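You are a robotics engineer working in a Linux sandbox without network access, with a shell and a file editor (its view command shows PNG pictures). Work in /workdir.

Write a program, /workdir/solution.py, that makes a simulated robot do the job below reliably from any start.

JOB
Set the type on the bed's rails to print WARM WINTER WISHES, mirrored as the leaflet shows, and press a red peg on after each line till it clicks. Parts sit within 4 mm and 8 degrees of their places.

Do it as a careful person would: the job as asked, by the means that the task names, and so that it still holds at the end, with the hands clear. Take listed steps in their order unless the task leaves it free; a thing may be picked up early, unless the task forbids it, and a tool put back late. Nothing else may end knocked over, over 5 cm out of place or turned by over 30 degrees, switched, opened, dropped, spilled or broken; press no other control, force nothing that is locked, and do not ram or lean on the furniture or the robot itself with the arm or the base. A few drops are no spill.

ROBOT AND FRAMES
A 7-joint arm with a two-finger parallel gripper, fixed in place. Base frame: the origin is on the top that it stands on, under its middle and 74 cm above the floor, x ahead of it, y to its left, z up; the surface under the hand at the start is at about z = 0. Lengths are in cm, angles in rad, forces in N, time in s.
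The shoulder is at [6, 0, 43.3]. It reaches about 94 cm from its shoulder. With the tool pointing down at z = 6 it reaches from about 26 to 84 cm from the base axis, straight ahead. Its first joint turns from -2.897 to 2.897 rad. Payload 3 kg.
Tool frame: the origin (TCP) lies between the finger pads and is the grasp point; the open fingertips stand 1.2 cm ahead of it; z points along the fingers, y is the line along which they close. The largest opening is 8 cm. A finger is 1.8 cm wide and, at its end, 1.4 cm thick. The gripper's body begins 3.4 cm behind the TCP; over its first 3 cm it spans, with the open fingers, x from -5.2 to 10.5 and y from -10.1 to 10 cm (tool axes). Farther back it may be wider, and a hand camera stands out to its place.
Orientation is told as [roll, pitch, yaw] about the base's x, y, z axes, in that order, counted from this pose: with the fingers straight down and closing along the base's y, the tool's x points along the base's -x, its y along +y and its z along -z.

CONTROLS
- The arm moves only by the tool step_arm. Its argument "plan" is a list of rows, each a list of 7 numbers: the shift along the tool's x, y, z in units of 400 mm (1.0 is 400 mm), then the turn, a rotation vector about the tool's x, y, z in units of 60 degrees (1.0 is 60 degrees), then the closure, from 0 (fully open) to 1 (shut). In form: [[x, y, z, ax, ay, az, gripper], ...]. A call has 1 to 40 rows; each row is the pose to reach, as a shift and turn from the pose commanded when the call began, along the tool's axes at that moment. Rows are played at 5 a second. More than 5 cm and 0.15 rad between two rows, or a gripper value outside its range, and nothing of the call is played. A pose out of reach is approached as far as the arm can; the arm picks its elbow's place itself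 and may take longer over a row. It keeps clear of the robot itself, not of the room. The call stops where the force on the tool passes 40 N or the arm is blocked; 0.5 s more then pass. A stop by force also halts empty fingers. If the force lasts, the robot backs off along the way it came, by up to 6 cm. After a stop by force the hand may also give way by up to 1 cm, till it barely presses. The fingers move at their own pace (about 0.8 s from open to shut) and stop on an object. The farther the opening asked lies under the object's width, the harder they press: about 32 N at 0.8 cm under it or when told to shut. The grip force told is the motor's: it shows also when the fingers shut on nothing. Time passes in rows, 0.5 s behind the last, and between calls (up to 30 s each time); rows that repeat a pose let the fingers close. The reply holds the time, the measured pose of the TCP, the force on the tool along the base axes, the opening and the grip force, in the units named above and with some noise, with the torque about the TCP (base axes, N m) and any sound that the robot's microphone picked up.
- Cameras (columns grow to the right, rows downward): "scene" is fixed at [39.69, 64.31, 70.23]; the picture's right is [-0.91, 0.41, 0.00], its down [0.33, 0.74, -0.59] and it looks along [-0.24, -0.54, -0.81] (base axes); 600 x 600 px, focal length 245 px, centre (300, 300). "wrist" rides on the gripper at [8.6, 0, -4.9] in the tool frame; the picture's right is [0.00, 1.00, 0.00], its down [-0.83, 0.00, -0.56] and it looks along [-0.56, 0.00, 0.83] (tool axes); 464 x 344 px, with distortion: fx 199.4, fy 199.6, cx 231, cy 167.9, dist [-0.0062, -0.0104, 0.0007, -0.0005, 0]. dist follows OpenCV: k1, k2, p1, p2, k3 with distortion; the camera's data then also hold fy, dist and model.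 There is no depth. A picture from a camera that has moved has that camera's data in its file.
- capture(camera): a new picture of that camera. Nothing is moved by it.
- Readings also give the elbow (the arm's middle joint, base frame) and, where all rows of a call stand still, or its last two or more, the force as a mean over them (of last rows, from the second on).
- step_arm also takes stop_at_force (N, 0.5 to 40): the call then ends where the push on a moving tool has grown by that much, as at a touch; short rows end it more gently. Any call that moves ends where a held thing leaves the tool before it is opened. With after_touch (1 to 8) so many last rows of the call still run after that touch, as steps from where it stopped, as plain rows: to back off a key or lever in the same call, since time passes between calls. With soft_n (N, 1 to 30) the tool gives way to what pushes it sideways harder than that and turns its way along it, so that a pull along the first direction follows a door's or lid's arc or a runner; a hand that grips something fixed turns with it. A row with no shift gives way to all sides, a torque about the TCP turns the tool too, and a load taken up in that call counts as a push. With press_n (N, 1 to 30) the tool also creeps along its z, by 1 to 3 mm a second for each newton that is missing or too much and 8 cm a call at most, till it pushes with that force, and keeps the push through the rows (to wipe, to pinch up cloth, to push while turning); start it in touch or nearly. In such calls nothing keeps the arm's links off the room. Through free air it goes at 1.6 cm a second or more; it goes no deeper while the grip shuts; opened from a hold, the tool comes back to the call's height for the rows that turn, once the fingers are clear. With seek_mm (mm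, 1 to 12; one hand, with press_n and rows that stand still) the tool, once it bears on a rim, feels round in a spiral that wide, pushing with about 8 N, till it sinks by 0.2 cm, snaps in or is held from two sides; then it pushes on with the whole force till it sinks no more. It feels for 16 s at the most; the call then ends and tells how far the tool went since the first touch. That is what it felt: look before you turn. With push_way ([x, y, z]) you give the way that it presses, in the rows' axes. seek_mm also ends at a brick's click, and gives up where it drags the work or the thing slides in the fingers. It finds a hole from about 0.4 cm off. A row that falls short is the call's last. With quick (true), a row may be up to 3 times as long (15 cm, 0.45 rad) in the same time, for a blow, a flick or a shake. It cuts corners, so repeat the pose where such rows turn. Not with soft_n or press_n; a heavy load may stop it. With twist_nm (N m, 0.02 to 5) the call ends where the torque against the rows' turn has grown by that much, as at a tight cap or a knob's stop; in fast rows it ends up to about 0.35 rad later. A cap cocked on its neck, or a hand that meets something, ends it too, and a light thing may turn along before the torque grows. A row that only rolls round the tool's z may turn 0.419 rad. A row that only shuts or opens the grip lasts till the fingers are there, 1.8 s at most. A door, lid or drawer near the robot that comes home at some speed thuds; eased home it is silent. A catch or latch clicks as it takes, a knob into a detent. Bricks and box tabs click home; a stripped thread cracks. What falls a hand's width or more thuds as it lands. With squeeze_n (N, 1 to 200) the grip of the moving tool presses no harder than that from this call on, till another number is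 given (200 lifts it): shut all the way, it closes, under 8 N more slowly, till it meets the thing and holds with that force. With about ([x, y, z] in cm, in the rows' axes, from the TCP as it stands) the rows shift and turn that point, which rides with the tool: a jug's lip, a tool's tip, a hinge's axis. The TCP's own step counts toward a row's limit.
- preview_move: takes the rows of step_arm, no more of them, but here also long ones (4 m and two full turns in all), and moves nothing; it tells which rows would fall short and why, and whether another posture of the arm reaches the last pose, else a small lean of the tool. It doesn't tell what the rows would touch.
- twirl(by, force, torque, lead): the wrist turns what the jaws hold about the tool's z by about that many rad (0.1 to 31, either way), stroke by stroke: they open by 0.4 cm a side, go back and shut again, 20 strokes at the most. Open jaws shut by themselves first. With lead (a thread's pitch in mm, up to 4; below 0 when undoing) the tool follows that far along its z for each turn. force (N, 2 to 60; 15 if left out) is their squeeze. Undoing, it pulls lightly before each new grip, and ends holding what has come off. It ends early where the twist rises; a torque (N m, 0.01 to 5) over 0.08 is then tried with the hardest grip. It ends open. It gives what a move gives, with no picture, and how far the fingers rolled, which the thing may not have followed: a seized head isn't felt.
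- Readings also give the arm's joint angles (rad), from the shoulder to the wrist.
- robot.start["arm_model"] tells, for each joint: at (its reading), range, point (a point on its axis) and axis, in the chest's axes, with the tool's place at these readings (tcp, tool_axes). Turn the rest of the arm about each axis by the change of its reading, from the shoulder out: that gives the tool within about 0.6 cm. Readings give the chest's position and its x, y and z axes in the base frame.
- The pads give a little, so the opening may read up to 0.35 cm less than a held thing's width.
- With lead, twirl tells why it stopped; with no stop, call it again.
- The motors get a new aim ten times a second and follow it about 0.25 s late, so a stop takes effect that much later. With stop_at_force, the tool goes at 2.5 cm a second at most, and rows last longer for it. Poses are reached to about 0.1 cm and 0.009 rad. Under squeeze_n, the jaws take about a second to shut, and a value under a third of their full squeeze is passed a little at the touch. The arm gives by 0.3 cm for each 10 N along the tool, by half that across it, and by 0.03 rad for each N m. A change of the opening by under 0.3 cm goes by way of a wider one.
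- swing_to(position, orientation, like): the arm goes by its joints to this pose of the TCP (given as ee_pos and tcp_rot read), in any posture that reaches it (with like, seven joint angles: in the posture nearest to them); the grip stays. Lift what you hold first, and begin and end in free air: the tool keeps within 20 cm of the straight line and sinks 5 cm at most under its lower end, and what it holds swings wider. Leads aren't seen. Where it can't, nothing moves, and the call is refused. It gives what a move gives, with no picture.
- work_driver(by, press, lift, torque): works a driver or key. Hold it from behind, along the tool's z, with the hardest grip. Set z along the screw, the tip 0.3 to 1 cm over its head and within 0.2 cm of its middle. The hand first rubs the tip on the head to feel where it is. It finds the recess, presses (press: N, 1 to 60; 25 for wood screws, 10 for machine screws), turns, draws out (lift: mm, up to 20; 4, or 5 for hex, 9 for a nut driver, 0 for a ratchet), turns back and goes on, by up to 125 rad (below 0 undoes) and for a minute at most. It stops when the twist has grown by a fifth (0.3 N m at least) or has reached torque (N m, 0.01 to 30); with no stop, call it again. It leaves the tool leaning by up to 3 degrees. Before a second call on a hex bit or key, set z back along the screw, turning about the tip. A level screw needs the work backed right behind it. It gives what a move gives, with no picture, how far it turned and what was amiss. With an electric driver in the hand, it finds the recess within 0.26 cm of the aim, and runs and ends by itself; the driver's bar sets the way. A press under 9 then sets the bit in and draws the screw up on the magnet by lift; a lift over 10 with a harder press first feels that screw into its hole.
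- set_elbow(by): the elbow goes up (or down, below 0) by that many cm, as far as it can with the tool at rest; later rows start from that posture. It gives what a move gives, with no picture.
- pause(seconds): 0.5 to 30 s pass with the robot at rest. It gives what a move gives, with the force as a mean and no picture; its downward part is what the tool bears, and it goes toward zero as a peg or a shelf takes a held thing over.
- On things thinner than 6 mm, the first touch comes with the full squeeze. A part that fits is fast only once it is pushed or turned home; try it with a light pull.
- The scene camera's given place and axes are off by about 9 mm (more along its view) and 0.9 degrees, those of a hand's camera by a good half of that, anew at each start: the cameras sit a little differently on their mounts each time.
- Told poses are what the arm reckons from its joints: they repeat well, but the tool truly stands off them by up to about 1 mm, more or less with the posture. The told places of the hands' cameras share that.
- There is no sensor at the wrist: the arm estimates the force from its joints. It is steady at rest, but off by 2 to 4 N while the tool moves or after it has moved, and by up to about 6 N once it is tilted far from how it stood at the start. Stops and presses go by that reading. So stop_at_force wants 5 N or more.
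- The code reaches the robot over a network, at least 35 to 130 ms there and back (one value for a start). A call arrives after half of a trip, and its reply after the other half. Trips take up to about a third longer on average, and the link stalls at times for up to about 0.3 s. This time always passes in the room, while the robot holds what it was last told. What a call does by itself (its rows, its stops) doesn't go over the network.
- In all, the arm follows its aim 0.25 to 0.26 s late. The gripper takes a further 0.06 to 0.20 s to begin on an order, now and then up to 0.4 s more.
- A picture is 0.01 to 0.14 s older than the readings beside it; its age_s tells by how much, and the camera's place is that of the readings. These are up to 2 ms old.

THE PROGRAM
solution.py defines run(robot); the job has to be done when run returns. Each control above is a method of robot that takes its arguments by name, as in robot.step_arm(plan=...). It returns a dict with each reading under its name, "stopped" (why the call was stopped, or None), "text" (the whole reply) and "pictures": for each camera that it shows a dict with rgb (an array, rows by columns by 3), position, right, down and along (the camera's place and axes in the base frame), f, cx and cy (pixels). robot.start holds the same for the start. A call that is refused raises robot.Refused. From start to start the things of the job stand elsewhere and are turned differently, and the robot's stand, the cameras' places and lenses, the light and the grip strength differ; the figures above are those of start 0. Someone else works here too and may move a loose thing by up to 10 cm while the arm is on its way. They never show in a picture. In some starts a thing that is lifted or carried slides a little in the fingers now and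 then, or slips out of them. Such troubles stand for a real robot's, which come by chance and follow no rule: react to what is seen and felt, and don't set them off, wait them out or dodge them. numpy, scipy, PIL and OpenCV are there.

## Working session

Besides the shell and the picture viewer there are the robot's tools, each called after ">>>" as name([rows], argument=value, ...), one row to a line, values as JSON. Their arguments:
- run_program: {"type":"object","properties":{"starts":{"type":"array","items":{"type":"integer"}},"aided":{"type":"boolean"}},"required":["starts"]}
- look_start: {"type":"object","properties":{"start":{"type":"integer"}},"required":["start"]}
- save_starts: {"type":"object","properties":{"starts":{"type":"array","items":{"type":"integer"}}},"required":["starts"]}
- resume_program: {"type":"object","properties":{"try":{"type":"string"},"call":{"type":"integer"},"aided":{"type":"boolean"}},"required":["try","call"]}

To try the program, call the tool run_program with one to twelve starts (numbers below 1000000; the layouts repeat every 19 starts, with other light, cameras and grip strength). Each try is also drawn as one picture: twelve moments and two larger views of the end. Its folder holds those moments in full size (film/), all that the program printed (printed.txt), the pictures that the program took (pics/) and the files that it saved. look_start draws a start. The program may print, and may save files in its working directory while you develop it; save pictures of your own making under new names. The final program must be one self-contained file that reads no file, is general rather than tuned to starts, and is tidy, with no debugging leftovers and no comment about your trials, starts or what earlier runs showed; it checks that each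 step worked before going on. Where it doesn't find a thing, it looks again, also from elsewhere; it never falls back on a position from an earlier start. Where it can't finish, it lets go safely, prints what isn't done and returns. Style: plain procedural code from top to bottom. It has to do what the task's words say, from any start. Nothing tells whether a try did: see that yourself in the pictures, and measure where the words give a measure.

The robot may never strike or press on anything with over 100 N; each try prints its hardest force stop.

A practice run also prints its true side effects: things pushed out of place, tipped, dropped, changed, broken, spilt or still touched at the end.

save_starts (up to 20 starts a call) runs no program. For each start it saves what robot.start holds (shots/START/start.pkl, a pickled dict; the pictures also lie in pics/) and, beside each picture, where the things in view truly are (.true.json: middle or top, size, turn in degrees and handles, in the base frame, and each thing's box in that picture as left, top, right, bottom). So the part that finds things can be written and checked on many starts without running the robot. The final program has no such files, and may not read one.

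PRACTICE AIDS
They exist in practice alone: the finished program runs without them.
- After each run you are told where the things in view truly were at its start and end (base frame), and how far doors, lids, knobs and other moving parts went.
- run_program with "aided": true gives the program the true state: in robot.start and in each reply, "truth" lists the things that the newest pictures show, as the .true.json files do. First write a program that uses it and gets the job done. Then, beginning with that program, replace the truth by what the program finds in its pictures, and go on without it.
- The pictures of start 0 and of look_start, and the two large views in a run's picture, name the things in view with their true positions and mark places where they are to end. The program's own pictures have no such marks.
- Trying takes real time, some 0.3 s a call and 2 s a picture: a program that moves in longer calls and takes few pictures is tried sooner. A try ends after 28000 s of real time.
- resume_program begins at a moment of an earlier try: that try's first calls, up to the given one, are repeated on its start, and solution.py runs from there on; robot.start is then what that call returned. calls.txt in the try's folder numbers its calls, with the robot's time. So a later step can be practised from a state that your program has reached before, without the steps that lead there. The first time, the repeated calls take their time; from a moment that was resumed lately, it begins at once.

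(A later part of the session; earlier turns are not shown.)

```bash
cd /workdir && sed -n 300,560p src/60_parts.py
```

```text
def tumbled_guesses(spot, views, part, count):
    """Turns a part every way near a spot, resting on anything, and keeps the poses whose edges fit best."""
    angles = np.radians(np.arange(0, 180, 12))
    frames = np.array([pose(spot, turn(z=heading) @ turn(x=tilt) @ turn(z=spin)) for tilt in angles[:8] + 0.1
                       for heading in np.linspace(0, 2 * np.pi, int(30 * np.sin(tilt)) + 1, endpoint=False)
                       for spin in angles[:1 if part.kind == PEG else None]])
    steps, solids = np.arange(-8, 9) / 4, small_solids() + big_solids()
    shifts = grid(steps, steps, steps)
    shifts = shifts[(np.linalg.norm(shifts, axis=1) < 2) & (distance_to(solids, spot + shifts) > 0.4)]
    total, weight = np.zeros((len(shifts), len(frames)), np.float32), 5
    for view in views:
        sight = spot - camera_of(view)[:3, 3]
        right = unit(np.cross(sight, camera_of(view)[:3, 1]))
        across = np.array([right, np.cross(unit(sight), right)])
        answer, worth = (np.hstack(pieces) for pieces in zip(*(
            edge_answers(view, part, some, grid(steps, steps) @ across, 1.3) for some in np.array_split(frames, 12))))
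        cells = np.clip(np.round(4 * shifts @ across.T / (1 + shifts @ sight / (sight @ sight))[:, None]) + 8, 0, 16)
        total, weight = total + answer[np.int32(cells @ (17, 1))], weight + worth
    match = total / weight
    best = np.argsort(-match, axis=None)[:4000]
    poses = np.array([shifted(frames[k], shifts[j]) for j, k in zip(*np.unravel_index(best, match.shape))]).reshape(-1, 4, 4)
    gaps = clearance(poses, 0.85 * box_skin(-part.size / 2, part.size / 2, 0.6), solids)
    guesses = [(score, new_part(part.kind, frame, part.size[0])) for score, frame, gap in zip(match.flat[best], poses, gaps)
               if -0.15 < gap < 0.7]
    return [fit_part(guess, views, (4, 3), no_terms) for guess in distinct(guesses[:300], count)]


def weighted_mean(pairs):
    return np.average(np.array(pairs)[:, 0], weights=np.array(pairs)[:, 1]) if pairs else 0.0


def block_colours(part, views):
    """How well the colours on a block's faces suit its pose, from 0 to 1."""
    points, solids, worth = grid(*[np.linspace(-0.33, 0.33, 4) * size for size in part.size]), other_solids(part), []
    for view, axis in product(views, range(3)):
        eye = local(part.pose, camera_of(view)[:3, 3])
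        face = np.unique(np.where(np.arange(3) == axis, np.sign(eye[axis]) * part.size[axis] / 2, points), axis=0)
        spots = carry(part.pose, face)
        spots = spots[sees(view, spots) & ~hidden(camera_of(view)[:3, 3], spots, solids)]
        squareness = unit(eye - face.mean(0))[axis] * np.sign(eye[axis])
        if len(spots) > 8 and squareness > 0.2:
            warm, ink, red = (sample(hue(view, mix), project(view, spots)) for mix in (WARM, INK, RED))
            if axis == 2 and eye[2] > 0:
                good = min(1, np.mean(ink > 0.1) / 0.15) * np.mean((warm > -0.3) & (red < 0.75))
            else:
                good = np.mean((warm > -0.05) & (ink < 0.12))
            worth.append((good, squareness / (eye @ eye)))
    return weighted_mean(worth)


def peg_colours(part, views):
    """How well the red in the pictures fills a peg's outline and ends there, from 0 to 1."""
    corners, middle, solids, worth = corners_of(part), part.pose[:3, 3], other_solids(part), []
    inner = np.vstack([middle + scale * (corners - middle) for scale in (0.3, 0.6, 0.85)])
    for view in views:
        eye = camera_of(view)[:3, 3]
        spots = inner[sees(view, inner) & ~hidden(eye, inner, solids)]
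        if len(spots) > 20:
            red = sample(hue(view, RED), project(view, spots))
            around = cv2.convexHull(np.float32(project(view, middle + 1.25 * (corners - middle))))[:, 0]
            spill = np.mean(sample(hue(view, RED) * open_view(view), around) > max(0.5, 0.75 * np.percentile(red, 80)))
            worth.append((min(1, np.mean(red > 0.3) / 0.55) * (1 - spill), len(spots) / np.sum((eye - middle) ** 2)))
    return weighted_mean(worth)


def find_hole(part, views):
    """Turns a peg's frame so that its hole is at the bottom; tells whether the views show either end."""
    ring = corners_of(new_part(PEG, np.eye(4)))[::2] * [1, 1, 0]
    votes = []
    for view, end in product(views, (-1, 1)):
        middle = carry(part.pose, UP * end * PEG_HEIGHT / 2)
        eye = camera_of(view)[:3, 3]
        squareness = unit(eye - middle) @ part.pose[:3, 2] * end
        if squareness > 0.4 and sees(view, middle, 30) and not hidden(eye, middle[None], other_solids(part))[0]:
            core, rim = (sample(tones(view), project(view, middle + scale * ring @ part.pose[:3, :3].T))[:, 0] for scale in (0.15, 0.6))
            hole = core.mean() < 0.8 * np.percentile(rim, 30)
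            votes.append((end if hole else -end, squareness ** 2 / np.sum((eye - middle) ** 2)))
    if weighted_mean(votes) > 0:
        part.pose = part.pose @ pose(axes=turn(x=np.pi))
    return bool(votes)


def floats(part):
    """Whether a part would hang in the air."""
    skin = carry(part.pose, box_skin(-part.size / 2, part.size / 2, 0.6))
    return skin[:, 2].min() > 0.5 and all(box_distance(solid, skin).min() > 0.5 for solid in small_solids())


def judged(part, views):
    """Fits a guess to the views and weighs its edges, its colours and its letter together."""
    fit_part(part, views)
    if part.kind == PEG:
        part.read = find_hole(part, views)
        part.worth = np.sqrt(part.score) * peg_colours(part, views)
    else:
        part.read = ink_match(part, views) if part.kind in GLYPHS else 0.0
        part.worth = part.score * block_colours(part, views) * (part.read + 0.3 if part.kind in GLYPHS else 1.0)
    part.worth *= 0.7 if floats(part) else 1.0
    return part


def belief_in(part):
    """A guess's worth, lessened for the kinds of guess that fit many things."""
    lying_peg = part.kind == PEG and abs(part.pose[2, 2]) < 0.7
    return part.worth * (0.7 if part.kind == UNREAD else 0.87 if lying_peg else 1.0)


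def nearest_views(spot, views, count=4):
    near = [view for view in views if sees(view, spot, 42)]
    return sorted(near, key=lambda view: np.linalg.norm(camera_of(view)[:3, 3] - spot))[:count]


def resting_planes(spot):
    """The level planes near a spot, and the slopes that lean there on an edge of the mat or the bed."""
    levels = [pose((*spot[:2], level)) for level in np.unique(ground(spot + grid((-1.6, 0, 1.6), (-1.6, 0, 1.6), [0])))]
    slopes = []
    for frame, half in fixtures()[:2]:
        at = local(frame, spot)
        for axis in (0, 1):
            if abs(abs(at[axis]) - half[axis]) < 2.8 and abs(at[1 - axis]) < half[1 - axis] + 1.5:
                outward = np.eye(3)[axis] * np.sign(at[axis])
                edge = np.where(np.abs(outward + UP) > 0, (outward + UP) * half, at)
                slopes += [frame @ pose(edge, turn(*np.cross(UP, outward) * tilt)) for tilt in (0.32, 0.41, 0.5)]
    return levels, slopes


def behind_spot(plane, spot, view, height):
    """The plane's frame moved along it, under the point at that height over it which the view sees at the spot."""
    eye, at = local(plane, camera_of(view)[:3, 3]), local(plane, spot)
    return plane @ pose(eye + (at - eye) * (eye[2] - height) / (eye[2] - at[2]) - height * UP)


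def clashes(part):
    """Whether a part would stand inside of a known one."""
    inner = carry(part.pose, grid(*[(-0.3 * size, 0, 0.3 * size) for size in part.size]))
    return any(box_distance((other.pose, other.size / 2), inner).min() < -0.25 for other in now.parts if other is not part)


def identify(spot, views, hints=(), thorough=False):
    """The part that best explains what the views show at a spot, or None.

    Hints are guesses to try as well; a thorough search also tries parts that lie askew.
    """
    views = nearest_views(spot, views)
    if not views:
        return None
    levels, slopes = ([behind_spot(plane, spot, views[0], 1.7) for plane in planes] for planes in resting_planes(spot))
    rests = [np.eye(3), turn(y=np.pi / 2), turn(x=np.pi / 2), turn(x=np.pi)]
    face, tried, thorough = pose(UP * BLOCK_HEIGHT), [], thorough and len(views) > 1

    def weigh(guesses):
        tried.extend(part for part in (judged(guess, views) for guess in guesses if not clashes(guess)) if not clashes(part))
        return max(tried, key=belief_in, default=None)

    def read_letters(faces, count):
        best = weigh([part for plane in faces for part in letter_guesses([plane], views, count)])
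        turns = LOOKALIKE_TURNS.get(best.kind, ()) if best else ()
        return weigh([new_part(best.kind, best.pose @ flat_pose(0, 0, by)) for by in turns])

    weigh([fit_part(new_part(hint.kind, hint.pose, hint.size[0]), views, (5, 4)) for hint in hints])
    around = spot + grid((-0.8, 0, 0.8), (-0.8, 0, 0.8), [0])
    if np.mean([sample(hue(view, RED), project(view, around)) for view in views[:2]], 0).max() > 0.55:
        upright, lying = ([new_part(PEG, pose(axes=axes))] for axes in rests[:2])
        best = weigh([part for plane in levels + slopes for part in shape_guesses([plane], views, upright, 1)]
                     + shape_guesses(levels, views, lying, 3) + (tumbled_guesses(spot, views, upright[0], 6) if thorough else []))
        if best and best.kind == PEG and best.worth > 0.6:
            return best
    best = read_letters([plane @ face for plane in levels + slopes], 2)
    if best and best.kind in GLYPHS and best.read > 0.85 and best.worth > (0.8 if thorough else 0.65):
        return best
    leans = [levels[0] @ pose(UP * 1.7, turn(z=heading) @ turn(y=0.4)) @ pose(UP * 1.1) for heading in np.arange(8) * np.pi / 4]
    blocks = [new_part(UNREAD, pose(axes=axes), width) for axes in rests for width in (1.3, 2.0, 2.4, 3.0)]
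    best = weigh(letter_guesses(leans, views, 4) + shape_guesses(levels, views, blocks, 12))
    if not thorough or best and best.kind == UNREAD and best.worth > 0.7:
        return best
    weigh([new_part(UNREAD, guess.pose @ pose(axes=flip), width) for widths in ((1.3,), (2.2, 2.0, 2.4), (2.73, 3.0))
           for guess in tumbled_guesses(spot, views, new_part(UNREAD, np.eye(4), widths[0]), 8)
           for width, flip in product(widths, rests[::3])])
    boxes = distinct([(part.worth, part) for part in tried if part.kind == UNREAD], 4)
    return read_letters([part.pose @ pose(UP * (BLOCK_HEIGHT - RELIEF) / 2 + UP * RELIEF / 2) for part in boxes], 2)


def lively_spots(views, middle, reach):
    """Places near a point where the views show corners in the colours of parts that no known part explains."""
    xs, ys = (np.arange(-far, far, 0.4) + at for at, far in zip(local(now.bed, middle), reach))
    spots = carry(now.bed, grid(xs, ys, [0]))
    spots[:, 2] = ground(spots) + 1.3
    total, weight = 0, 1e-9
    for view in views:
        eye = camera_of(view)[:3, 3]
        usable = (hue(view, WARM) > -0.1) | (hue(view, INK) > 0.2)
        usable = np.uint8(cv2.dilate(np.uint8(usable), np.ones((3, 3))) * open_view(view, 8))
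        for part in now.parts + [new_part("W", now.bed @ pose((STOP_FACE + 0.4, rail, BED_TOP + 0.3)), 0.8) for rail in RAILS]:
            grown = part.pose[:3, 3] + 1.25 * (corners_of(part) - part.pose[:3, 3])
            if (local(camera_of(view), grown)[:, 2] > 2).all():
                cv2.fillConvexPoly(usable, cv2.convexHull(np.int32(project(view, grown))), 0)
        tensor = slopes_of(view, 0.8)
        tensor = tensor * (usable / (tensor[..., 0] + tensor[..., 2] + 0.3))[..., None]
        xx, xy, yy = cv2.split(cv2.GaussianBlur(tensor, (0, 0), 7))
        corners = (xx + yy) / 2 - np.hypot((xx - yy) / 2, xy)
        corners += cv2.GaussianBlur(usable * np.float32(hue(view, INK) > 0.2) / 3, (0, 0), 7)
        worth = (sees(view, spots, 42) & ~hidden(eye, spots, screens())) / np.sum((spots - eye) ** 2, 1) ** 2
        total, weight = total + worth * sample(corners, project(view, spots)), weight + worth
    lively = np.float32(total / weight).reshape(len(xs), len(ys))
    lively = cv2.GaussianBlur(lively, (0, 0), 1.2)
    peaks = ((lively == cv2.dilate(lively, np.ones((5, 5)))) & (lively > 0.08)).ravel()
    peaks &= np.min([box_distance(solid, spots) for solid in walls() + screens()[:1]], 0) > 0.5
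    order = np.argsort(-lively.ravel()[peaks])
    return spots[peaks][order], lively.ravel()[peaks][order]


def odd_spots(views):
    """Places over the bed where the views agree on something in the colours of a part that no known part explains."""
    xs, ys, zs = np.arange(-12, 12.1, 0.4), np.arange(-8, 8.1, 0.4), BED_TOP + np.arange(0.8, 4.3, 0.4)
    spots = carry(now.bed, grid(xs, ys, zs))
    backdrop = carry(now.bed, grid((-14, 14), (-BED_SIZE[1] / 2, 10), [BED_TOP]))
    known = [corners_of(part) for part in now.parts] + [carry(frame, grid(*zip(-half, half))) for frame, half in fixtures()[2:]]
    possible, fresh, count = distance_to(small_solids(), spots) > 0.5, 0, 0
    for view in views:
        coloured = np.float32((hue(view, WARM) > -0.2) | (hue(view, INK) > 0.2))
        bare = np.zeros(coloured.shape, np.uint8)
        for corners in [backdrop] + known:
            if (local(camera_of(view), corners)[:, 2] > 2).all():
                cv2.fillConvexPoly(bare, cv2.convexHull(np.int32(project(view, corners))), int(corners is backdrop))
        seen, pixels = sees(view, spots, 32), project(view, spots)
        possible = possible * np.where(seen, sample(cv2.GaussianBlur(coloured, (0, 0), 3), pixels), 1)
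        fresh = fresh + seen * sample(cv2.GaussianBlur(coloured * cv2.erode(bare, np.ones((5, 5))), (0, 0), 3), pixels)
        count = count + seen
    odd = gaussian_filter(np.reshape(possible * fresh / np.maximum(count, 1) * (count > 1), (len(xs), len(ys), -1)), 1.5).ravel()
    found = []
    while odd.max() > 0.12 and len(found) < 3:
        found.append(spots[odd.argmax()])
        odd[np.linalg.norm(spots - found[-1], axis=1) < 3] = 0
    return found


def find_parts(views, middle, reach, also, thorough):
    """Adds the parts that the views show near a point or at the spots given; gives the places that stay unexplained."""
    known, doubts = -1, []
    while len(now.parts) > known:
        known, earlier, doubts = len(now.parts), doubts, []
        odd = odd_spots(views) if len(now.parts) < len(ALL_KINDS) else []
        for spot, liveliness in [*((spot, 1.0) for spot in odd + also), *zip(*lively_spots(views, middle, reach))]:
            if all(box_distance((part.pose, part.size / 2), spot) > 0.3 for part in now.parts):
                tried = any(np.linalg.norm(spot - other) < 0.5 for other, _ in earlier)
                part = None if tried else identify(spot, views, (), thorough and len(now.parts) < len(ALL_KINDS))
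                if part and part.worth > 0.52:
                    now.parts.append(part)
                else:
                    doubts.append((spot, liveliness))
    return [spot for spot, liveliness in doubts if liveliness > 0.15]
```

```bash
cd /workdir && cat src/70_grasp.py src/90_run.py
```

```text
# ---------------------------------------------------------------- choosing grasps and places

def pinch_frames(part):
    """Tool axes that lie square to a part and point most nearly down, each with the part's width between the pads."""
    frames = []
    for spin in np.radians(np.arange(0, 90, 15)) if part.kind == PEG else [0]:
        ways = (part.pose[:3, :3] @ turn(z=spin)).T
        for k, side in product(range(3), (-1, 1)):
            ahead = min((sign * ways[j] for j in range(3) if j != k for sign in (-1, 1)), key=lambda way: way[2])
            if abs(ways[k, 2]) < 0.62:
                frames.append((np.c_[np.cross(side * ways[k], ahead), side * ways[k], ahead], part.size[k]))
    return frames


def grasp_of(part, square, width, lean=0.0, skew=(0.0, 0.0), offset=(0, 0, 0)):
    """A grasp that leans about the closing line and lies askew to the part by the given angles."""
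    twist = square @ turn(x=skew[0], z=skew[1]) @ square.T
    axes, middle = twist @ square @ turn(y=lean), part.pose[:3, 3]
    corners = (corners_of(part) - middle) @ axes
    tool = pose(middle + offset - axes[:, 2] * np.clip(-corners[:, 2].min() - 0.25 - 0.6 * abs(np.sin(2 * lean)), 0.3, 1.2), axes)
    span = 2 * np.abs(corners[:, 1]).max()
    tips = carry(tool, finger_points(span + 0.6)[:18])
    way = rising_way(tool)
    tool = shifted(tool, way * max(0, (ground(tips) + 0.25 - tips[:, 2]).max()) / way[2])
    held = pose(middle, twist @ part.pose[:3, :3])
    pads = local(held, carry(tool, grid(np.linspace(-0.8, 0.8, 5), [0], np.linspace(-0.5, 1.1, 5))))
    cover = np.mean((np.abs(pads) < part.size / 2).all(1))
    return SimpleNamespace(tool=tool, grip=np.linalg.inv(tool) @ held, width=width, span=span, cover=cover,
                           cost=0.6 * abs(lean) + 5 * np.hypot(*skew) + 3 * max(0, 0.5 - cover))


def hand_costs(tools, openings, but, lift=5.0):
    """The cost and the posture for working at each tool pose, coming from above; infinite where that can't be done."""
    tools, openings = np.array(tools), np.broadcast_to(np.round(openings, 1), len(tools))
    costs, postures = np.full(len(tools), np.inf), np.zeros((len(tools), 7))
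    solids = big_solids() + small_solids(but)
    rises = np.array([rising_way(tool) for tool in tools])
    body, fingers = clearance(tools, HAND_POINTS, solids), np.zeros(len(tools))
    for opening in np.unique(openings):
        chosen = (openings == opening) & (body > 0.3)
        if chosen.any():
            sweep = tools[chosen].copy()
            fingers[chosen] = 3
            for _ in range(4):
                fingers[chosen] = np.minimum(fingers[chosen], clearance(sweep, finger_points(opening), solids))
                sweep[:, :3, 3] += 0.7 * rises[chosen]
    free = np.flatnonzero(fingers > 0.1)
    if len(free):
        above = tools[free].copy()
        above[:, :3, 3] += lift * rises[free]
        high, reached_high = solve_joints(above)
        low, reached_low = solve_joints(tools[free], high)
        room = np.min([body[free], arm_clearance(low), arm_clearance(high), clearance(above, HAND_POINTS, solids)], 0)
        cost = (posture_strain(low) + posture_strain(high)) / 2 + shunning(above)
        cost += np.clip(1.3 - room, 0, 1) + 4 * np.clip(0.22 - fingers[free], 0, 1)
        costs[free], postures[free] = np.where(reached_high & reached_low & (room > 0.3), cost, np.inf), high
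    return costs, postures


def best_grasp(part, grasps):
    """The cheapest of the grasps that the hand can make, with its opening and posture, or None."""
    grasps = [grasp for grasp in grasps if grasp.cover > 0.25 and grasp.tool[2, 2] < -0.45 and np.isfinite(grasp.cost)]
    neighbours = [(other.pose, other.size / 2) for other in now.parts if other is not part and apart(other.pose, part.pose)[0] < 4]
    grasps = [grasp for grasp in grasps if clearance([grasp.tool], finger_points(grasp.span), neighbours)[0] > 0.05]
    best = None
    for slack, extra in ((1.4, 0.0), (0.7, 0.4), (0.42, 1.2)):
        if not grasps or best and best.total < extra + 0.5:
            break
        costs, postures = hand_costs([grasp.tool for grasp in grasps], [grasp.span + slack for grasp in grasps], part)
        costs += extra + np.array([grasp.cost for grasp in grasps]) + 0.25 * np.abs(postures - now.joints).max(1)
        k = costs.argmin()
        if np.isfinite(costs[k]) and (best is None or costs[k] < best.total):
            best = SimpleNamespace(**vars(grasps[k]), total=costs[k], opening=grasps[k].span + slack, posture=postures[k])
    return best


def direct_grasp(part, goal):
    """A grasp from straight over the part's face with which it can also be set at its goal."""
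    grasps = []
    for square, width in pinch_frames(part):
        if square[:, 2] @ part.pose[:3, 2] > -0.9 or part.kind != PEG and abs(square[:, 1] @ part.pose[:3, 1]) < 0.9:
            continue
        for flip, lean in product((0, np.pi) if part.kind in SYMMETRIC + PEG else (0,), (0, -0.12, 0.12)):
            spin = np.arctan2(*(square[:, 1] @ part.pose[:3, :2])[::-1]) - np.pi / 2 if part.kind == PEG else 0
            turned = new_part(part.kind, part.pose @ flat_pose(0, 0, flip + spin))
            aside = 0 if part.kind == PEG else max(0, 1.15 + abs(lean) - part.size[0] / 2)
            grasp = grasp_of(turned, square, width, lean, offset=-aside * turned.pose[:3, 0])
            grasp.cost += 4 * abs(lean)
            grasps.append(grasp)
    if grasps:
        costs, _ = hand_costs([goal @ pose(UP * 0.1) @ np.linalg.inv(grasp.grip) for grasp in grasps], grasps[0].width, part, 3.0)
        for grasp, cost in zip(grasps, costs):
            grasp.cost += cost
    return best_grasp(part, grasps)


def landings(part, grip):
    """Ways to set a held part down over the origin, the cheapest first; it may be left to tip or sink the last bit.

    Each tells the tool's pose, the pose that the part comes to rest in and the quarter turns still due.
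    """
    results = []
    corners = corners_of(new_part(part.kind, pose(axes=grip[:3, :3]), part.size[0]))
    ways = [sign * grip[:3, k] for k in range(3) for sign in (-1, 1)]
    if part.kind == PEG:
        side = unit(np.cross(grip[:3, 2], (0, 1, 0)) if abs(grip[1, 2]) < 0.7 else -UP)
        ways = [grip[:3, 2], -grip[:3, 2], side, -side]
    for way in ways:
        if way[2] < 0.3 and abs(way[1]) < 0.7:
            across = unit((0, 1, 0) - way * way[1])
            level = np.array([np.cross(across, way), across, way])
            base, _, height = (corners @ level.T).max(0)
            lean, due = np.arctan2(way[0], -way[2]), 1 - round(way @ grip[:3, 2])
            for tilt in np.arange(0, min(0.57, np.arctan2(base, height) - 0.18, abs(lean) + 0.01), 0.08):
                axes = turn(y=-np.sign(lean) * tilt) @ level
                tool = pose(-axes @ grip[:3, 3] - UP * (corners @ axes[2]).min(), axes)
                sink = max(0, 0.5 - carry(tool, HAND_POINTS)[:, 2].min(), 0.16 - carry(tool, finger_points(4.0))[:, 2].min())
                if sink < 0.7 and axes[2, 2] < -0.55:
                    results.append(SimpleNamespace(tool=shifted(tool, sink * UP), rest=pose(height * UP, level @ grip[:3, :3]),
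                                                   due=due, cost=0.5 * abs(lean) + 2.5 * tilt + 5 * sink + 5 * due))
    return sorted(results, key=lambda landing: landing.cost)


def shifting_grasp(part):
    """A grasp, however awkward, that lets the part be set down elsewhere and as nearly face up as can be."""
    skews = [skew for skew in product((0, -0.2, 0.2, -0.4, 0.4), repeat=2) if np.hypot(*skew) < 0.5]
    wide_skews = list(product((0, -0.1, 0.1, -0.2, 0.2), (-0.5, 0.5, -0.62, 0.62)))
    best = None
    for chosen, step, good_enough in ((skews[:1], 0.15, 3.5), (skews[1:], 0.15, np.inf), (wide_skews, 0.075, np.inf)):
        grasps = []
        for (square, width), lean in product(pinch_frames(part), np.arange(-1.2, 1.21, step)):
            if (square @ turn(y=lean))[2, 2] < -0.3:
                for landing, skew in product(landings(part, grasp_of(part, square, width, lean).grip)[:1], chosen):
                    grasp = grasp_of(part, square, width, lean, skew)
                    grasp.cost, grasp.due = grasp.cost + landing.cost, landing.due
                    grasps.append(grasp)
        best = min(filter(None, (best, best_grasp(part, grasps))), key=lambda grasp: grasp.total, default=None)
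        if best and best.total < good_enough + 5 * (part.pose[2, 2] < -0.7):
            break
    return best


def free_places(part):
    """Level places in the open and in easy reach, the handiest first."""
    spots = carry(now.bed, grid(np.arange(-30, 31, 2.0), np.arange(-20, 13, 2.0), [0]))
    around = ground(spots[:, None] + grid((-3, 0, 3), (-3, 0, 3), [0]))
    spots[:, 2] = around[:, 0]
    others = [(other.pose, other.size / 2) for other in now.parts if other is not part] + fixtures()[1:2]
    room = np.min([box_distance(solid, spots + UP) for solid in others], 0)
    reach = np.linalg.norm(spots[:, :2] - now.joint_points[0, :2], axis=1)
    costs = 0.02 * np.linalg.norm(spots - part.pose[:3, 3], axis=1) + 0.1 * np.clip(np.abs(reach - 48) - 8, 0, 50) + np.clip(6 - room, 0, 9)
    order = [k for k in np.argsort(costs) if np.ptp(around[k]) == 0 and room[k] > 3]
    kept = []
    for k in order:
        if len(kept) < 6 and all(np.linalg.norm(spots[k] - spots[j]) > 5 for j in kept):
            kept.append(k)
    return spots[kept], costs[kept]


def best_landing(part, grip, opening):
    """The tool pose and posture for setting a held part down where it can be turned further if need be, or None."""
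    choices = [(landing, flat_pose(*spot[:2], yaw, spot[2]), place_cost) for spot, place_cost in zip(*free_places(part))
               for landing in landings(part, grip)[:14] for yaw in np.radians(np.arange(0, 360, 30))]
    if not choices:
        return None
    tools = [place @ landing.tool for landing, place, _ in choices]
    costs, postures = hand_costs(tools, opening, part)
    costs += [landing.cost + place_cost for landing, _, place_cost in choices] + 0.25 * np.abs(postures - now.joints).max(1)
    order = [k for k in np.argsort(costs) if np.isfinite(costs[k])]
    tested = []
    for k in order:
        landing, place, _ = choices[k]
        if len(tested) < 6 and landing.due == choices[order[0]][0].due and all(apart(place, other)[1] > 0.6 for other in tested):
            tested.append(place)
            further = landing.due and shifting_grasp(new_part(part.kind, place @ landing.rest, part.size[0]))
            if not landing.due or further and further.due < landing.due:
                return tools[k], postures[k]
    return (tools[order[0]], postures[order[0]]) if order else None


# ---------------------------------------------------------------- the job

def survey():
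    """Finds the bed, the leaflet and the parts; tells whether the bed was found."""
    first = [make_view(now.robot.start["pictures"][name], name == "wrist") for name in ("scene", "wrist")]
    for view in first: SAVE(view)
    far = first[:1]
    for swerve in (0.0, 0.6, -0.6):
        score, now.bed = find_mat(far)
        DBG('mat', score)
        now.leaflet = now.bed @ pose((*LEAFLET_FOOT, 0), turn(x=np.pi / 2 - LEAFLET_LEAN))
        views = tour(BED_VIEWS, swerve)
        if views and calibrate(views):
            views += tour(TABLE_VIEWS)
            calibrate(views)
            find_leaflet(views)
            learn_wood(views)
            search_table(views)
            return True
        now.mount = np.eye(4)
        far = views + [snap("scene")]
    return False


def run(robot):
    vars(now).clear()
    vars(now).update(robot=COUNTED(robot), mount=np.eye(4), parts=[], held=None, opening=8.0, rail_offset=0.0, shunned=[])
    note(robot.start)
    read_arm_model(robot.start)
    blocks = [(row, column) for row, letters in enumerate(LINES) for column in range(len(letters))]
    pegs = [(row, len(letters)) for row, letters in enumerate(LINES)]
    if survey():
        if complete(blocks):
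            complete(blocks + pegs)
        tour(BED_VIEWS[:1])
    else:
        print("The hand could not get a close look at the bed.")
    for row, column in open_slots(blocks + pegs):
        print(f"Not done: line {row + 1}, place {column + 1} ({kind_for((row, column))}).")
```

```bash
cd /workdir && cat src/80_hand.py
```

```text
# ---------------------------------------------------------------- keeping track of the parts

def loose_parts():
    return [part for part in now.parts if part.slot is None and part is not now.held]


def forget(part):
    now.parts = [other for other in now.parts if other is not part]


def glance_at(part):
    """Looks at a part from where the hand is; if it hasn't moved, the pictures from its examination count too."""
    view = snap()
    forget(part)
    seen = judged(new_part(part.kind, part.pose, part.size[0]), [view])
    if seen.worth < 0.3 or apart(seen.pose, part.pose)[0] > 0.5:
        part.views = []
    return look_again(part, [view] + part.views)


def look_again(part, views):
    """Replaces what is known of a part by what the views show in its place; if they show none, looks all round."""
    forget(part)
    seen = identify(part.pose[:3, 3], views, [part], len(views) > 1 and not part.views)
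    DBG('again', part.kind, *((seen.kind, seen.size[0], seen.worth, seen.read, seen.pose[:3, 3] - part.pose[:3, 3], 'tilt', np.degrees(np.arccos(np.clip(seen.pose[2, 2], -1, 1)))) if seen else ()))
    if seen is None or seen.worth < 0.5:
        search_near(part.pose[:3, 3])
        return False
    if seen.kind == part.kind == PEG and not seen.read:
        seen.read = part.read
        if seen.pose[:3, 2] @ part.pose[:3, 2] < 0:
            seen.pose = seen.pose @ pose(axes=turn(x=np.pi))
    vars(part).update(vars(seen), tries=part.tries, examined=part.examined, views=part.views)
    now.parts.append(part)
    return True


def examine(part):
    """Looks at a part from close by; at a lying peg also along its axis, so that its ends show."""
    spot, axis = part.pose[:3, 3], part.pose[:3, 2]
    views = views_around(spot, 15, 3)
    if part.kind == PEG and abs(axis[2]) < 0.7:
        for end in (-axis, axis):
            views += look_at(spot, 15, 0.85, np.arctan2(end[1], end[0]))
    part.examined, part.views = True, []
    look_again(part, views)
    part.views = views


def rescan(views, middle, reach, thorough=False):
    """Brings the list of loose parts near a point up to date; gives the places that stay unexplained."""
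    covered = []
    for part in list(now.parts):
        near = [view for view in nearest_views(part.pose[:3, 3], views) if sees(view, corners_of(part), 32).all()]
        if near and np.all(np.abs(local(now.bed, part.pose[:3, 3]) - local(now.bed, middle))[:2] < reach):
            worth = judged(new_part(part.kind, part.pose, part.size[0]), near).worth
            if part.slot and worth < 0.6:
                covered.append(part.pose[:3, 3] + BLOCK_HEIGHT * UP)
            elif worth < 0.5:
                forget(part)
    doubts = find_parts(views, middle, reach, covered, thorough)
    DBG('scan', ''.join(sorted(part.kind for part in loose_parts())), len(now.parts), [local(now.bed, d)[:2].round().tolist() for d in doubts])
    return doubts


def views_around(spot, distance, count=2):
    """Pictures of a spot from different sides."""
    views = look_at(spot, distance, 0.35)
    heading, step = yaw_of(now.tool) + np.pi, 1.3 * np.sign(now.joints[6] + 0.8)
    for k in range(1, count):
        views += look_at(spot, distance, 0.5, heading + k * step)
    return views


def inspect(spot):
    """Looks closely for whatever lies at a spot."""
    rescan(views_around(spot, 15, 3), spot, (4.5, 4.5), True)


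def search_near(spot):
    """Looks for a part that is no longer where it was."""
    spot = np.r_[spot[:2], ground(spot) + 1.2]
    for doubt in rescan(views_around(spot, 24), spot, (15, 15))[:3]:
        if len(now.parts) < len(ALL_KINDS):
            inspect(doubt)


def tour(stations, swerve=0.0):
    views = []
    for x, y, distance, slant, heading in stations:
        views += look_at(carry(now.bed, (x, y, 1.5)), distance, slant, yaw_of(now.bed) + heading + swerve)
    return views


def search_table(views):
    now.parts = [part for part in now.parts if part.slot]
    now.doubts = rescan(views, carry(now.bed, (0, -1, 0)), (52, 32))


# ---------------------------------------------------------------- taking and setting down

def sliding_axes():
    """The level way along the pads, the closing line and the way in which a held part would slide down."""
    closing, downward = now.tool[:3, 1], -rising_way(now.tool)
    return np.c_[np.cross(closing, downward), closing, downward]


def grip_terms(part):
    """Equations for a small motion that would set a held part square and centred between the pads."""
    closing, axes, ways = now.tool[:3, 1], part.pose[:3, :3], sliding_axes()
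    nearest = axes[:, np.abs(closing @ axes).argmax()]
    nearest = nearest * np.sign(nearest @ closing)
    if part.kind == PEG and abs(closing @ axes[:, 2]) < 0.7:
        nearest = unit(closing - axes[:, 2] * (closing @ axes[:, 2]))
    expected = now.tool @ now.grip
    wanted = np.r_[(expected[:3, 3] - part.pose[:3, 3]) @ ways, np.cross(nearest, closing) @ ways]
    wanted[1] = closing @ (now.tool[:3, 3] - part.pose[:3, 3])
    wanted[4] = rotation_vector(expected[:3, :3] @ axes.T) @ closing
    firm = np.array([5, 20, 2, 100, 30, 100])
    return np.kron(np.eye(2), ways.T) * firm[:, None], wanted * firm


def holding():
    """Whether the fingers still hold the part; if not, it is looked for."""
    if now.held and now.reply["gripper_width"] < 0.9:
        part, now.held = now.held, None
        DBG('LOST', part.kind, local(now.bed, now.tool[:3, 3]))
        forget(part)
        play([now.tool], 3.0)
        search_near(now.tool[:3, 3])
    return now.held is not None


def measure_grip(view):
    """The held part as a wrist picture shows it, where it may have slid and turned between the pads."""
    view.opening = 9.0
    part, middle, ways = now.held, now.held.pose[:3, 3], sliding_axes()
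    frames = np.array([pose(middle, turn(*ways[:, 1] * angle) @ part.pose[:3, :3]) for angle in np.arange(-0.6, 0.61, 0.05)])
    shifts = grid(np.arange(-0.4, 0.41, 0.08), [0], np.arange(-0.5, 1.31, 0.05)) @ ways.T
    total, weight = edge_answers(view, part, frames, shifts)
    match = total - 0.25 * weight
    guesses = [new_part(part.kind, shifted(frames[k], shifts[match[:, k].argmax()]), part.size[0]) for k in np.argsort(-match.max(0))[:10]]
    guesses.append(new_part(part.kind, part.pose, part.size[0]))
    for guess in guesses:
        fit_part(guess, [view], (3, 2, 1.5, 1.5), grip_terms)
        if part.kind == PEG:
            guess.pose = guess.pose @ flat_pose(0, 0, -yaw_of(np.linalg.inv(part.pose) @ guess.pose))
        distance, angle = apart(guess.pose, part.pose)
        guess.worth = guess.evidence - min(8, 10 * distance + 40 * angle)
    return max(guesses, key=lambda guess: guess.worth)


def check_grip():
    seen = measure_grip(snap())
    change = np.linalg.inv(now.tool) @ seen.pose @ np.linalg.inv(now.grip)
    DBG('grip', now.held.kind, seen.score, (change @ now.grip)[:3, 3] - now.grip[:3, 3], np.degrees(rotation_vector(change[:3, :3])), now.reply['gripper_width'])
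    now.held.pose, now.grip = seen.pose, np.linalg.inv(now.tool) @ seen.pose


def over_grasp(grasp, height):
    return shifted(grasp.tool, height * rising_way(grasp.tool))


def take(part, plan):
    """Looks closely at a part, grips it as the plan says and lifts it; tells whether the hand then holds it."""
    grasp = plan(part)
    for _ in range(3):
        if not (grasp and travel(over_grasp(grasp, 5), grasp.posture, grasp.opening) and glance_at(part)):
            return False
        grasp = plan(part)
        if grasp and np.all(np.less(apart(now.tool, over_grasp(grasp, 5)), (1.5, 0.3))):
            break
    if not (grasp and travel(over_grasp(grasp, 3.2), grasp.posture, grasp.opening)):
        return False
    reached, part.views = creep(grasp.tool, 8), []
    if reached or apart(now.tool, grasp.tool)[0] < 0.7:
        play([grasp.tool if reached else now.tool], 0.0)
        DBG('shut', now.reply['gripper_width'], grasp.width, grasp.total, np.degrees(np.arccos(-now.tool[2, 2])), np.array(now.reply['force']))
        if grasp.width - 0.4 < now.reply["gripper_width"] < max(grasp.width + 0.3, grasp.span):
            now.held, now.grip = part, shifted(grasp.grip, local(now.tool, grasp.tool[:3, 3]) * [1, 0, 1])
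            rise(4.0)
            return holding()
        play([now.tool], grasp.opening)
    DBG('MISSED', part.kind)
    now.shunned.append((over_grasp(grasp, 5), (2, 0.2)))
    rise(5.0)
    part.examined = False
    return False


def holding_at(place):
    """The tool pose that puts the held part at a pose."""
    return place @ np.linalg.inv(now.grip)


def let_go(opening):
    part, now.held = now.held, None
    play([now.tool] * 2, opening)
    rise(5.0)
    return part


def set_aside():
    """Sets the held part down in the open, as nearly face up as the hand can."""
    opening = now.reply["gripper_width"] + 1.2
    check_grip()
    for _ in range(3):
        landing = best_landing(now.held, now.grip, opening)
        DBG('aside', *((local(now.bed, landing[0][:3, 3]), np.degrees(np.arccos(-landing[0][2, 2])), np.degrees(np.arccos(np.clip((landing[0] @ now.grip)[2, 2], -1, 1)))) if landing else ()))
        arrived = landing and travel(shifted(landing[0], 3 * UP), landing[1])
        if not holding():
            return
        planned = now.grip
        check_grip()
        if arrived and apart(planned, now.grip)[1] < 0.15:
            break
    part_gap, finger_gap, hand_gap = ((points[:, 2] - ground(points)).min() for points in (
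        corners_of(now.held), carry(now.tool, finger_points(opening)), carry(now.tool, HAND_POINTS)))
    lowest = shifted(now.tool, -min(part_gap + 0.25, finger_gap, hand_gap - 0.2) * UP)
    if creep(shifted(lowest, 1.25 * UP), 8):
        creep(lowest, 6, 0.15)
    if holding():
        part = let_go(opening)
        part.examined = False
        look_again(part, [snap()])


# ---------------------------------------------------------------- seating the parts

def kind_for(slot):
    row, column = slot
    return (LINES[row] + PEG)[column]


def slot_pose(slot, short=0.0):
    """Where a block or, after the last block of a line, the peg belongs; a block may be left short of it."""
    row, column = slot
    if kind_for(slot) == PEG:
        return now.bed @ pose((STUDS[row], RAILS[row], BED_TOP + PEG_HEIGHT / 2))
    widths = np.array([WIDTHS[letter] for letter in LINES[row]])
    widths += (RAIL_LENGTHS[row] - widths.sum()) / len(widths)
    along = STOP_FACE - widths[:column].sum() - widths[column] / 2 - short
    return now.bed @ pose((along, RAILS[row], BED_TOP + BLOCK_HEIGHT / 2))


def shortfall(slot):
    """How far short of its slot the robot's stand makes the hand leave a block; the next block pushes it home."""
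    choices = grid(np.arange(0, 5, 0.25), (0, np.pi))
    tools = [slot_pose(slot, short) @ pose(0.9 * UP, turn(z=way) @ DOWN) for short, way in choices]
    return choices[np.argmax(clearance(tools, HAND_POINTS, big_solids()) > 0.4), 0]


def entry_of(slot):
    """How far short of its slot a block has to come down."""
    before = slot[0], max(0, slot[1] - 1)
    seen = [-local(slot_pose(before), part.pose[:3, 3])[0] for part in now.parts if part.slot == before]
    return max(shortfall(slot), shortfall(before), *seen)


def open_slots(slots):
    return [slot for slot in slots if all(part.slot != slot for part in now.parts)]


def held_offset(goal):
    return local(goal, now.held.pose[:3, 3])


def held_by(goal, *offset):
    """The tool pose that holds the part at an offset from its goal."""
    return holding_at(goal @ pose(offset))


def grip_suits_slot():
    """Whether the part sits upright in the fingers, with their tips clear of its neighbour and of the bed."""
    half = now.held.size / 2
    tips = local(now.grip, finger_points(now.reply["gripper_width"]))
    tips = tips[tips[:, 2] < half[2]]
    gap = 0.17 if now.held.kind == PEG else 0.03
    return now.grip[2, 2] < -0.93 and np.all(tips[:, 0] < half[0] + gap) and np.all(tips[:, 2] > 0.2 - half[2])


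def seat_block(goal, back):
    """Lowers the held block short of its place, feels for the rail to either side and slides the block up."""
    play(line(now.tool, held_by(goal, -back - 0.15, 0, 2.8)))
    if not creep(held_by(goal, -back - 0.1, 0, 1.0), 7, 0.4):
        return False
    for aside in now.rail_offset + np.array([0, 0.1, -0.1, 0.2, -0.2]):
        play([held_by(goal, -back, aside, 0.85)])
        creep(held_by(goal, -back, aside, -0.4), 6, 0.1)
        DBG('down', held_offset(goal), aside, np.array(now.reply['force']) @ goal[:3, :3])
        if held_offset(goal)[2] < 0.28 or now.reply["gripper_width"] < 0.9:
            break
    else:
        return False
    now.rail_offset = 0.7 * aside
    for lift in (0.05, 0.0, 0.0):
        if held_offset(goal)[0] < -0.1:
            creep(shifted(now.tool, lift * UP + (0.05 - held_offset(goal)[0]) * goal[:3, 0]), 12, 0.12)
            DBG('slid', held_offset(goal), np.array(now.reply['force']) @ goal[:3, :3])
    return True


def seat_peg(goal):
    """Presses the held peg on its stud; tells whether it clicked."""
    play(line(now.tool, held_by(goal, 0, 0, 2.8)))
    if not creep(held_by(goal, 0, 0, 1.6), 7, 0.4):
        return False
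    play([held_by(goal, 0, 0, 1.5)])
    creep(held_by(goal, 0, 0, -0.4), 6, 0.1)
    DBG('down', held_offset(goal), np.array(now.reply['force']) @ goal[:3, :3])
    if "snap" not in str(now.reply.get("heard")) and now.reply["gripper_width"] > 0.9:
        play([now.tool] * 2, press_n=15, seek_mm=4)
        DBG('sought', held_offset(goal), np.array(now.reply['force']) @ goal[:3, :3])
    return "snap" in str(now.reply.get("heard"))


def seen_short(part, goal, views):
    """How far short of its goal the views show a part standing square on the bed; None if they don't show it so."""
    forget(part)
    best, least_worth = None, 0.45
    for short, view in product((0,) if part.kind == PEG else np.arange(0, 3, 0.5), nearest_views(goal[:3, 3], views)):
        seen = judged(fit_part(new_part(part.kind, goal @ pose((-short, 0, 0))), [view], (4, 3)), [view])
        at = local(goal, seen.pose[:3, 3])
        DBG('placed', part.kind, seen.worth, seen.read, at, np.degrees(rotation_vector(goal[:3, :3].T @ seen.pose[:3, :3])), short)
        square = seen.pose[2, 2] > 0.995 and (part.kind == PEG or apart(seen.pose, goal)[1] < 0.1)
        along = 0 if part.kind == PEG else min(0, at[0])
        if square and seen.worth > least_worth and np.linalg.norm(at - (along, 0, 0)) < 0.35:
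            best, least_worth = -along, seen.worth
            if seen.worth > 0.65:
                break
    now.parts.append(part)
    return best


def measure_short(part, goal, views):
    """As the views show it, or, where that isn't at its goal, as closer looks do."""
    short = seen_short(part, goal, views)
    if short is None or short > SHORT_ENOUGH:
        again = seen_short(part, goal, views_around(goal[:3, 3], 15))
        return short if again is None else again
    return short


def close_up(row, short):
    for part in now.parts:
        if part.slot and part.slot[0] == row and part.kind != PEG:
            part.pose = slot_pose(part.slot, short)


def release_in(slot):
    """Lets go of a seated part and looks at it; tells whether it stands in its slot."""
    planned = shortfall(slot)
    part = let_go(now.reply["gripper_width"] + (0.9 if now.held.kind == PEG else 0.42))
    close_up(slot[0], planned)
    short = measure_short(part, slot_pose(slot, planned), [snap()])
    part.examined = False
    if short is not None and short <= SHORT_ENOUGH:
        part.slot, part.pose = slot, slot_pose(slot, planned)
    elif short is not None:
        part.pose = slot_pose(slot, planned + short)
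        close_up(slot[0], planned + short)
    return part.slot is not None


def way_round(end):
    """Tool poses and postures that lead to a pose by the bed's corners, so as not to pass over the type that is set."""
    corners = carry(now.bed, [(x, y, end[2, 3]) for x, y in ((-12, 11.5), (12, 11.5), (12, -11.5), (-12, -11.5))])
    tools = [pose(corner, end[:3, :3]) for corner in corners] + [end]
    postures, reached = solve_joints(tools, solve_joints([end])[0][0])
    free = reached & (free_room(tools, postures, now.opening) > 0) & (posture_strain(postures) < 1.5)
    taken = np.reshape([part.pose[:2, 3] for part in now.parts if part.slot], (-1, 1, 2))

    def risk(way):
        places = [now.tool[:2, 3]] + [tools[k][:2, 3] for k in way]
        points = np.vstack([np.linspace(a, b, int(np.linalg.norm(b - a)) + 1) for a, b in zip(places, places[1:])])
        return 0.08 * len(points) + (np.linalg.norm(points - taken, axis=2) < 4).any(0).sum()

    ways = [way + [4] for way in ([], [0], [2], [1, 0], [2, 3]) if free[way].all()]
    return [(tools[k], postures[k]) for k in min(ways, key=risk)]


def deliver(slot):
    """Carries the held part to its slot and seats it; tells whether it then stands there."""
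    goal, back = slot_pose(slot, shortfall(slot)), entry_of(slot) - shortfall(slot) + 0.2
    for attempt in range(3):
        for tool, posture in way_round(held_by(goal, -7, -4, 3.8)):
            travel(tool, posture)
            if not holding():
                return False
        check_grip()
        if not grip_suits_slot():
            DBG('UNSUITED', now.grip)
            break
        tool = held_by(goal, -back - 0.15, 0, 3.4)
        seated = travel(tool, solve_joints([tool], now.joints)[0][0]) and (
            seat_peg(goal) if now.held.kind == PEG else seat_block(goal, back + 0.2 * attempt))
        if not holding():
            return False
        if seated:
            return release_in(slot)
        rise(3.8 - held_offset(goal)[2])
    if holding():
        set_aside()
    search_near(goal[:3, 3])
    return False


def strays_on_bed(parts):
    """The loose parts that lie in the way of the lines, the highest and the farthest from the stops first."""
    zone = box((-9.5, -8.3, 0), (8.5, 8.3, 9), now.bed)
    strays = [part for part in parts if box_distance(zone, corners_of(part)).min() < 0]
    return sorted(strays, key=lambda part: local(now.bed, part.pose[:3, 3]) @ (1, 0, -10))


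def in_surplus(part):
    """Whether more parts of this kind seem to be there than the job has, so that one of them was misread."""
    return sum(other.kind == part.kind for other in now.parts) > ALL_KINDS.count(part.kind)


def parts_to_try():
    """The loose parts that haven't been given up on, the least tried first."""
    return sorted((part for part in loose_parts() if part.tries < 8), key=lambda part: part.tries)


def fill(slot):
    """Finds a part for a slot and sets it there; tells whether that worked."""
    kind, searches = kind_for(slot), [0.8, -0.8]

    def slot_grasp(part):
        return direct_grasp(part, slot_pose(slot, entry_of(slot))) if part.kind == kind else None

    def effort(part):
        """The cost of bringing a part straight to the slot; infinite while it or other parts have to be shifted first."""
        grasp = all(stray is part for stray in strays_on_bed(parts_to_try())) and slot_grasp(part)
        return grasp.total + part.tries if grasp and grasp.total < 3 + 2 * part.tries else np.inf

    def clearing_grasp(part):
        if np.isfinite(effort(part)):
            return None
        return strays_on_bed([part]) and part.kind != UNREAD and direct_grasp(part, part.pose) or shifting_grasp(part)

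    for _ in range(30):
        CHECK(('fill', slot, kind))
        loose = parts_to_try()
        strays, fitting = strays_on_bed(loose), [part for part in loose if part.kind == kind]
        efforts = [effort(part) for part in fitting]
        awkward = strays or fitting or [part for part in loose if part.kind == UNREAD and kind != PEG]
        suspects = [part for part in loose if in_surplus(part) and not part.examined]
        if strays and not strays[0].examined:
            examine(strays[0])
        elif np.isfinite(efforts).any():
            part = fitting[np.argmin(efforts)]
            part.tries += 1
            if take(part, slot_grasp) and deliver(slot):
                return True
        elif awkward and not awkward[0].examined and not awkward[0].read:
            examine(awkward[0])
        elif awkward:
            if take(awkward[0], clearing_grasp):
                set_aside()
            awkward[0].tries += 1
        elif now.doubts:
            inspect(now.doubts.pop(0))
        elif suspects:
            examine(suspects[0])
        elif searches:
            search_table(tour(BED_VIEWS[:3] + TABLE_VIEWS, searches.pop()))
        else:
            break
    return False


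def check_slots():
    """Looks over all that is set; a part that is amiss counts as loose again, with the rest of its line."""
    views = tour(BED_VIEWS[1:])
    for part in sorted((part for part in now.parts if part.slot), key=lambda part: part.slot):
        short = part.slot and measure_short(part, slot_pose(part.slot), views)
        if part.slot and (short is None or short > 0.33):
            row, column = part.slot
            DBG('AMISS', part.slot)
            for other in now.parts:
                if other.slot and other.slot[0] == row and other.slot[1] >= column:
                    other.slot, other.tries, other.examined = None, 0, False


def complete(slots):
    """Fills the slots in their order until a look over the bed finds all of them filled."""
    for _ in range(3):
        if not all(fill(slot) for slot in open_slots(slots)):
            return False
        check_slots()
        if not open_slots(slots):
            return True
    return False
```

```bash
cd /workdir && ls runs | tr '\n' ' ' | cut -c1-3000; echo; for f in exp4.py exp5.py exp6.py; do echo "== $f"; cat $f | head -70; done
```

```text
002_start6 003_start6 004_start0 004_start15 004_start6 005_start1 005_start10 005_start11 005_start2 005_start3 005_start4 005_start5 005_start7 005_start8 005_start9 006_start13 006_start14 006_start16 006_start17 006_start18 006_start19 006_start25 006_start34 007_start12 008_start12 009_start9 011_start0 012_start0 013_start0 014_start0 014_start1 014_start4 014_start8 015_start25 016_start10 016_start11 016_start15 016_start16 016_start17 016_start18 016_start2 016_start3 016_start5 016_start6 016_start7 016_start9 017_start12 018_start12 019_start21 019_start29 019_start44 019_start52 019_start64 019_start88 020_start52 021_start22 021_start24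 021_start26 021_start27 021_start28 021_start30 021_start32 021_start35 021_start50 021_start53 022_start35 023_start21 023_start28 023_start50 023_start53 024_start21 024_start28 024_start50 024_start53 

== exp4.py


def over(goal, height):
    return shifted(goal, height) @ np.linalg.inv(now.grip)

def T(tag, goal):
    DBG(tag, local(goal, (now.tool @ now.grip)[:3, 3]), np.array(now.reply['force']), [l for l in now.reply['text'].split('\n') if ':' not in l[:25] and not l.startswith('joints')], now.reply.get('mean force'))

def run(robot):
    RESTORE(robot, '011_start0/state_112.pkl')
    note(robot.start)
    goal = peg_pose(0)
    now.grip = pose((0.0, 0, 0.85), turn(y=np.pi) @ turn(z=np.pi) @ np.eye(3))
    now.grip = pose((0.0, 0, 0.85), np.linalg.inv(now.tool)[:3, :3] @ goal[:3, :3])
    tool = pose(now.tool[:3, 3], turn(z=yaw_of(now.tool) + np.pi) @ DOWN)
    now.grip = pose((-0.05, 0, 0.85), tool[:3, :3].T @ goal[:3, :3])
    play([over(goal, 1.6 * UP)] * 2)
    play([over(goal, 1.5 * UP)] * 2)
    T('hover', goal); snap()
    ok = creep(over(goal, -0.3 * UP), 6, 0.1)
    T('down', goal); snap()
    for k in range(6):
        play([shifted(now.tool, UP * 0.1)] * 3)
        T('pull', goal)
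    snap()
    play([shifted(now.tool, UP * 1.5)])
    T('up', goal)
    for d in (0.12, 0.2, 0.3):
        g = shifted(goal, now.bed[:3, 1] * d)
        play([over(g, 1.6 * UP)] * 2)
        play([over(g, 1.5 * UP)] * 2)
        T('hover', goal)
        ok = creep(over(g, -0.3 * UP), 6, 0.1)
        T('down', goal)
        play([now.tool] * 4, press_n=15, seek_mm=4)
        T('seek', goal)
        play([shifted(now.tool, UP * 1.5)])
== exp5.py


def run(robot):
    vars(now).clear()
    vars(now).update(robot=COUNTED(robot), mount=np.eye(4), parts=[], held=None, opening=8.0, rail_offset=0.0)
    note(robot.start); read_arm_model(robot.start)
    first = [make_view(robot.start["pictures"][name], name == "wrist") for name in ("scene",)]
    score, now.bed = find_mat(first)
    now.leaflet = now.bed @ pose((*LEAFLET_FOOT, 0), turn(x=np.pi / 2 - LEAFLET_LEAN))
    views = tour(BED_VIEWS); calibrate(views)
    print(now.bed[:2,3])
    for row in (2,1):
      for sg, lean in ((np.pi,0),(np.pi,0.12),(0,0),(0,-0.24)):
        g = slot_pose((row,0))
        at = lambda back, up: g @ pose((-back,0,0.9+up), turn(z=sg) @ DOWN @ turn(y=lean))
        t = at(6,4)
        ok = travel(t, solve_joints([t])[0][0], 3.0)
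        creep(at(6,0.1), 8)
        rows=[]
        for back in np.arange(5.75,-1,-0.25):
            step = np.linalg.inv(now.tool) @ at(back,0.1)
            rows.append([*(step[:3, 3] / 40), *(rotation_vector(step[:3, :3]) / (np.pi / 3)), 1 - now.opening / 8])
        r = robot.preview_move(plan=np.array(rows).tolist())
        print(row, sg, lean, ok, r['text'][:330].replace('\n',' '))
        creep(at(0.2,0.1), 8, 0.2)
        print('   reached', local(g, now.tool[:3,3]).round(2), now.reply['stopped'], now.joints.round(2), 'model', clearance([now.tool],HAND_POINTS,big_solids()).round(1))
        play(line(now.tool, at(6,0.5))+line(at(6,0.5),at(6,5)))
== exp6.py


def rows_to(poses):
    rows = []
    for target in poses:
        step = np.linalg.inv(now.tool) @ target
        rows.append([*(step[:3, 3] / 40), *(rotation_vector(step[:3, :3]) / (np.pi / 3)), 0])
    return np.array(rows).tolist()

def run(robot):
    vars(now).update(robot=COUNTED(robot), mount=np.eye(4), parts=[], held=None, opening=8.0, rail_offset=0.0, shunned=[])
    note(robot.start); read_arm_model(robot.start)
    home = pose((30, 35, 35), now.tool[:3, :3])
    rng = np.random.default_rng(0); n = 0; import re
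    for k in range(400):
        d = rng.uniform((-20, -5, -5), (20, 40, 50)); r = rng.uniform(-1.1, 1.1, 3)
        step = pose(now.tool[:3, 3] + d, turn(*r) @ now.tool[:3, :3])
        mid = pose((15, 40, 35 + d[2] / 2), step[:3, :3])
        t = robot.preview_move(plan=rows_to([step, mid, home]))['text']
        m = re.match(r'would fall short: row ([0-9, ]+)\(', t)
        if not m or '3' not in m[1]:
            print(d.round(), r.round(1), t[:100]); n += 1
            if n > 12: break
    print(k, n)
```

>>> look_start(start=12)

```text
clock: 0.0
ee_pos: [-8.76, 32.43, 25.96]
tcp_rot: [0.0, 0.0, 0.0]
force: [0.0, 0.0, 0.0]
moment: [0.0, 0.0, 0.0]
gripper_width: 8.01
finger_force: 0.1
joint angles: [0.78, -0.843, 1.389, 2.765, 1.105, 0.965, 1.236]
elbow: [-15.8, -10.12, 65.4]
chest position: [0.01, -0.01, 43.3]
chest axes: [[1.0, 0.0004, 0.0], [-0.0004, 1.0, 0.0], [0.0, 0.0, 1.0]]
pictures: runs/026_start12/pics/000_scene.png, runs/026_start12/pics/000_wrist.png
```

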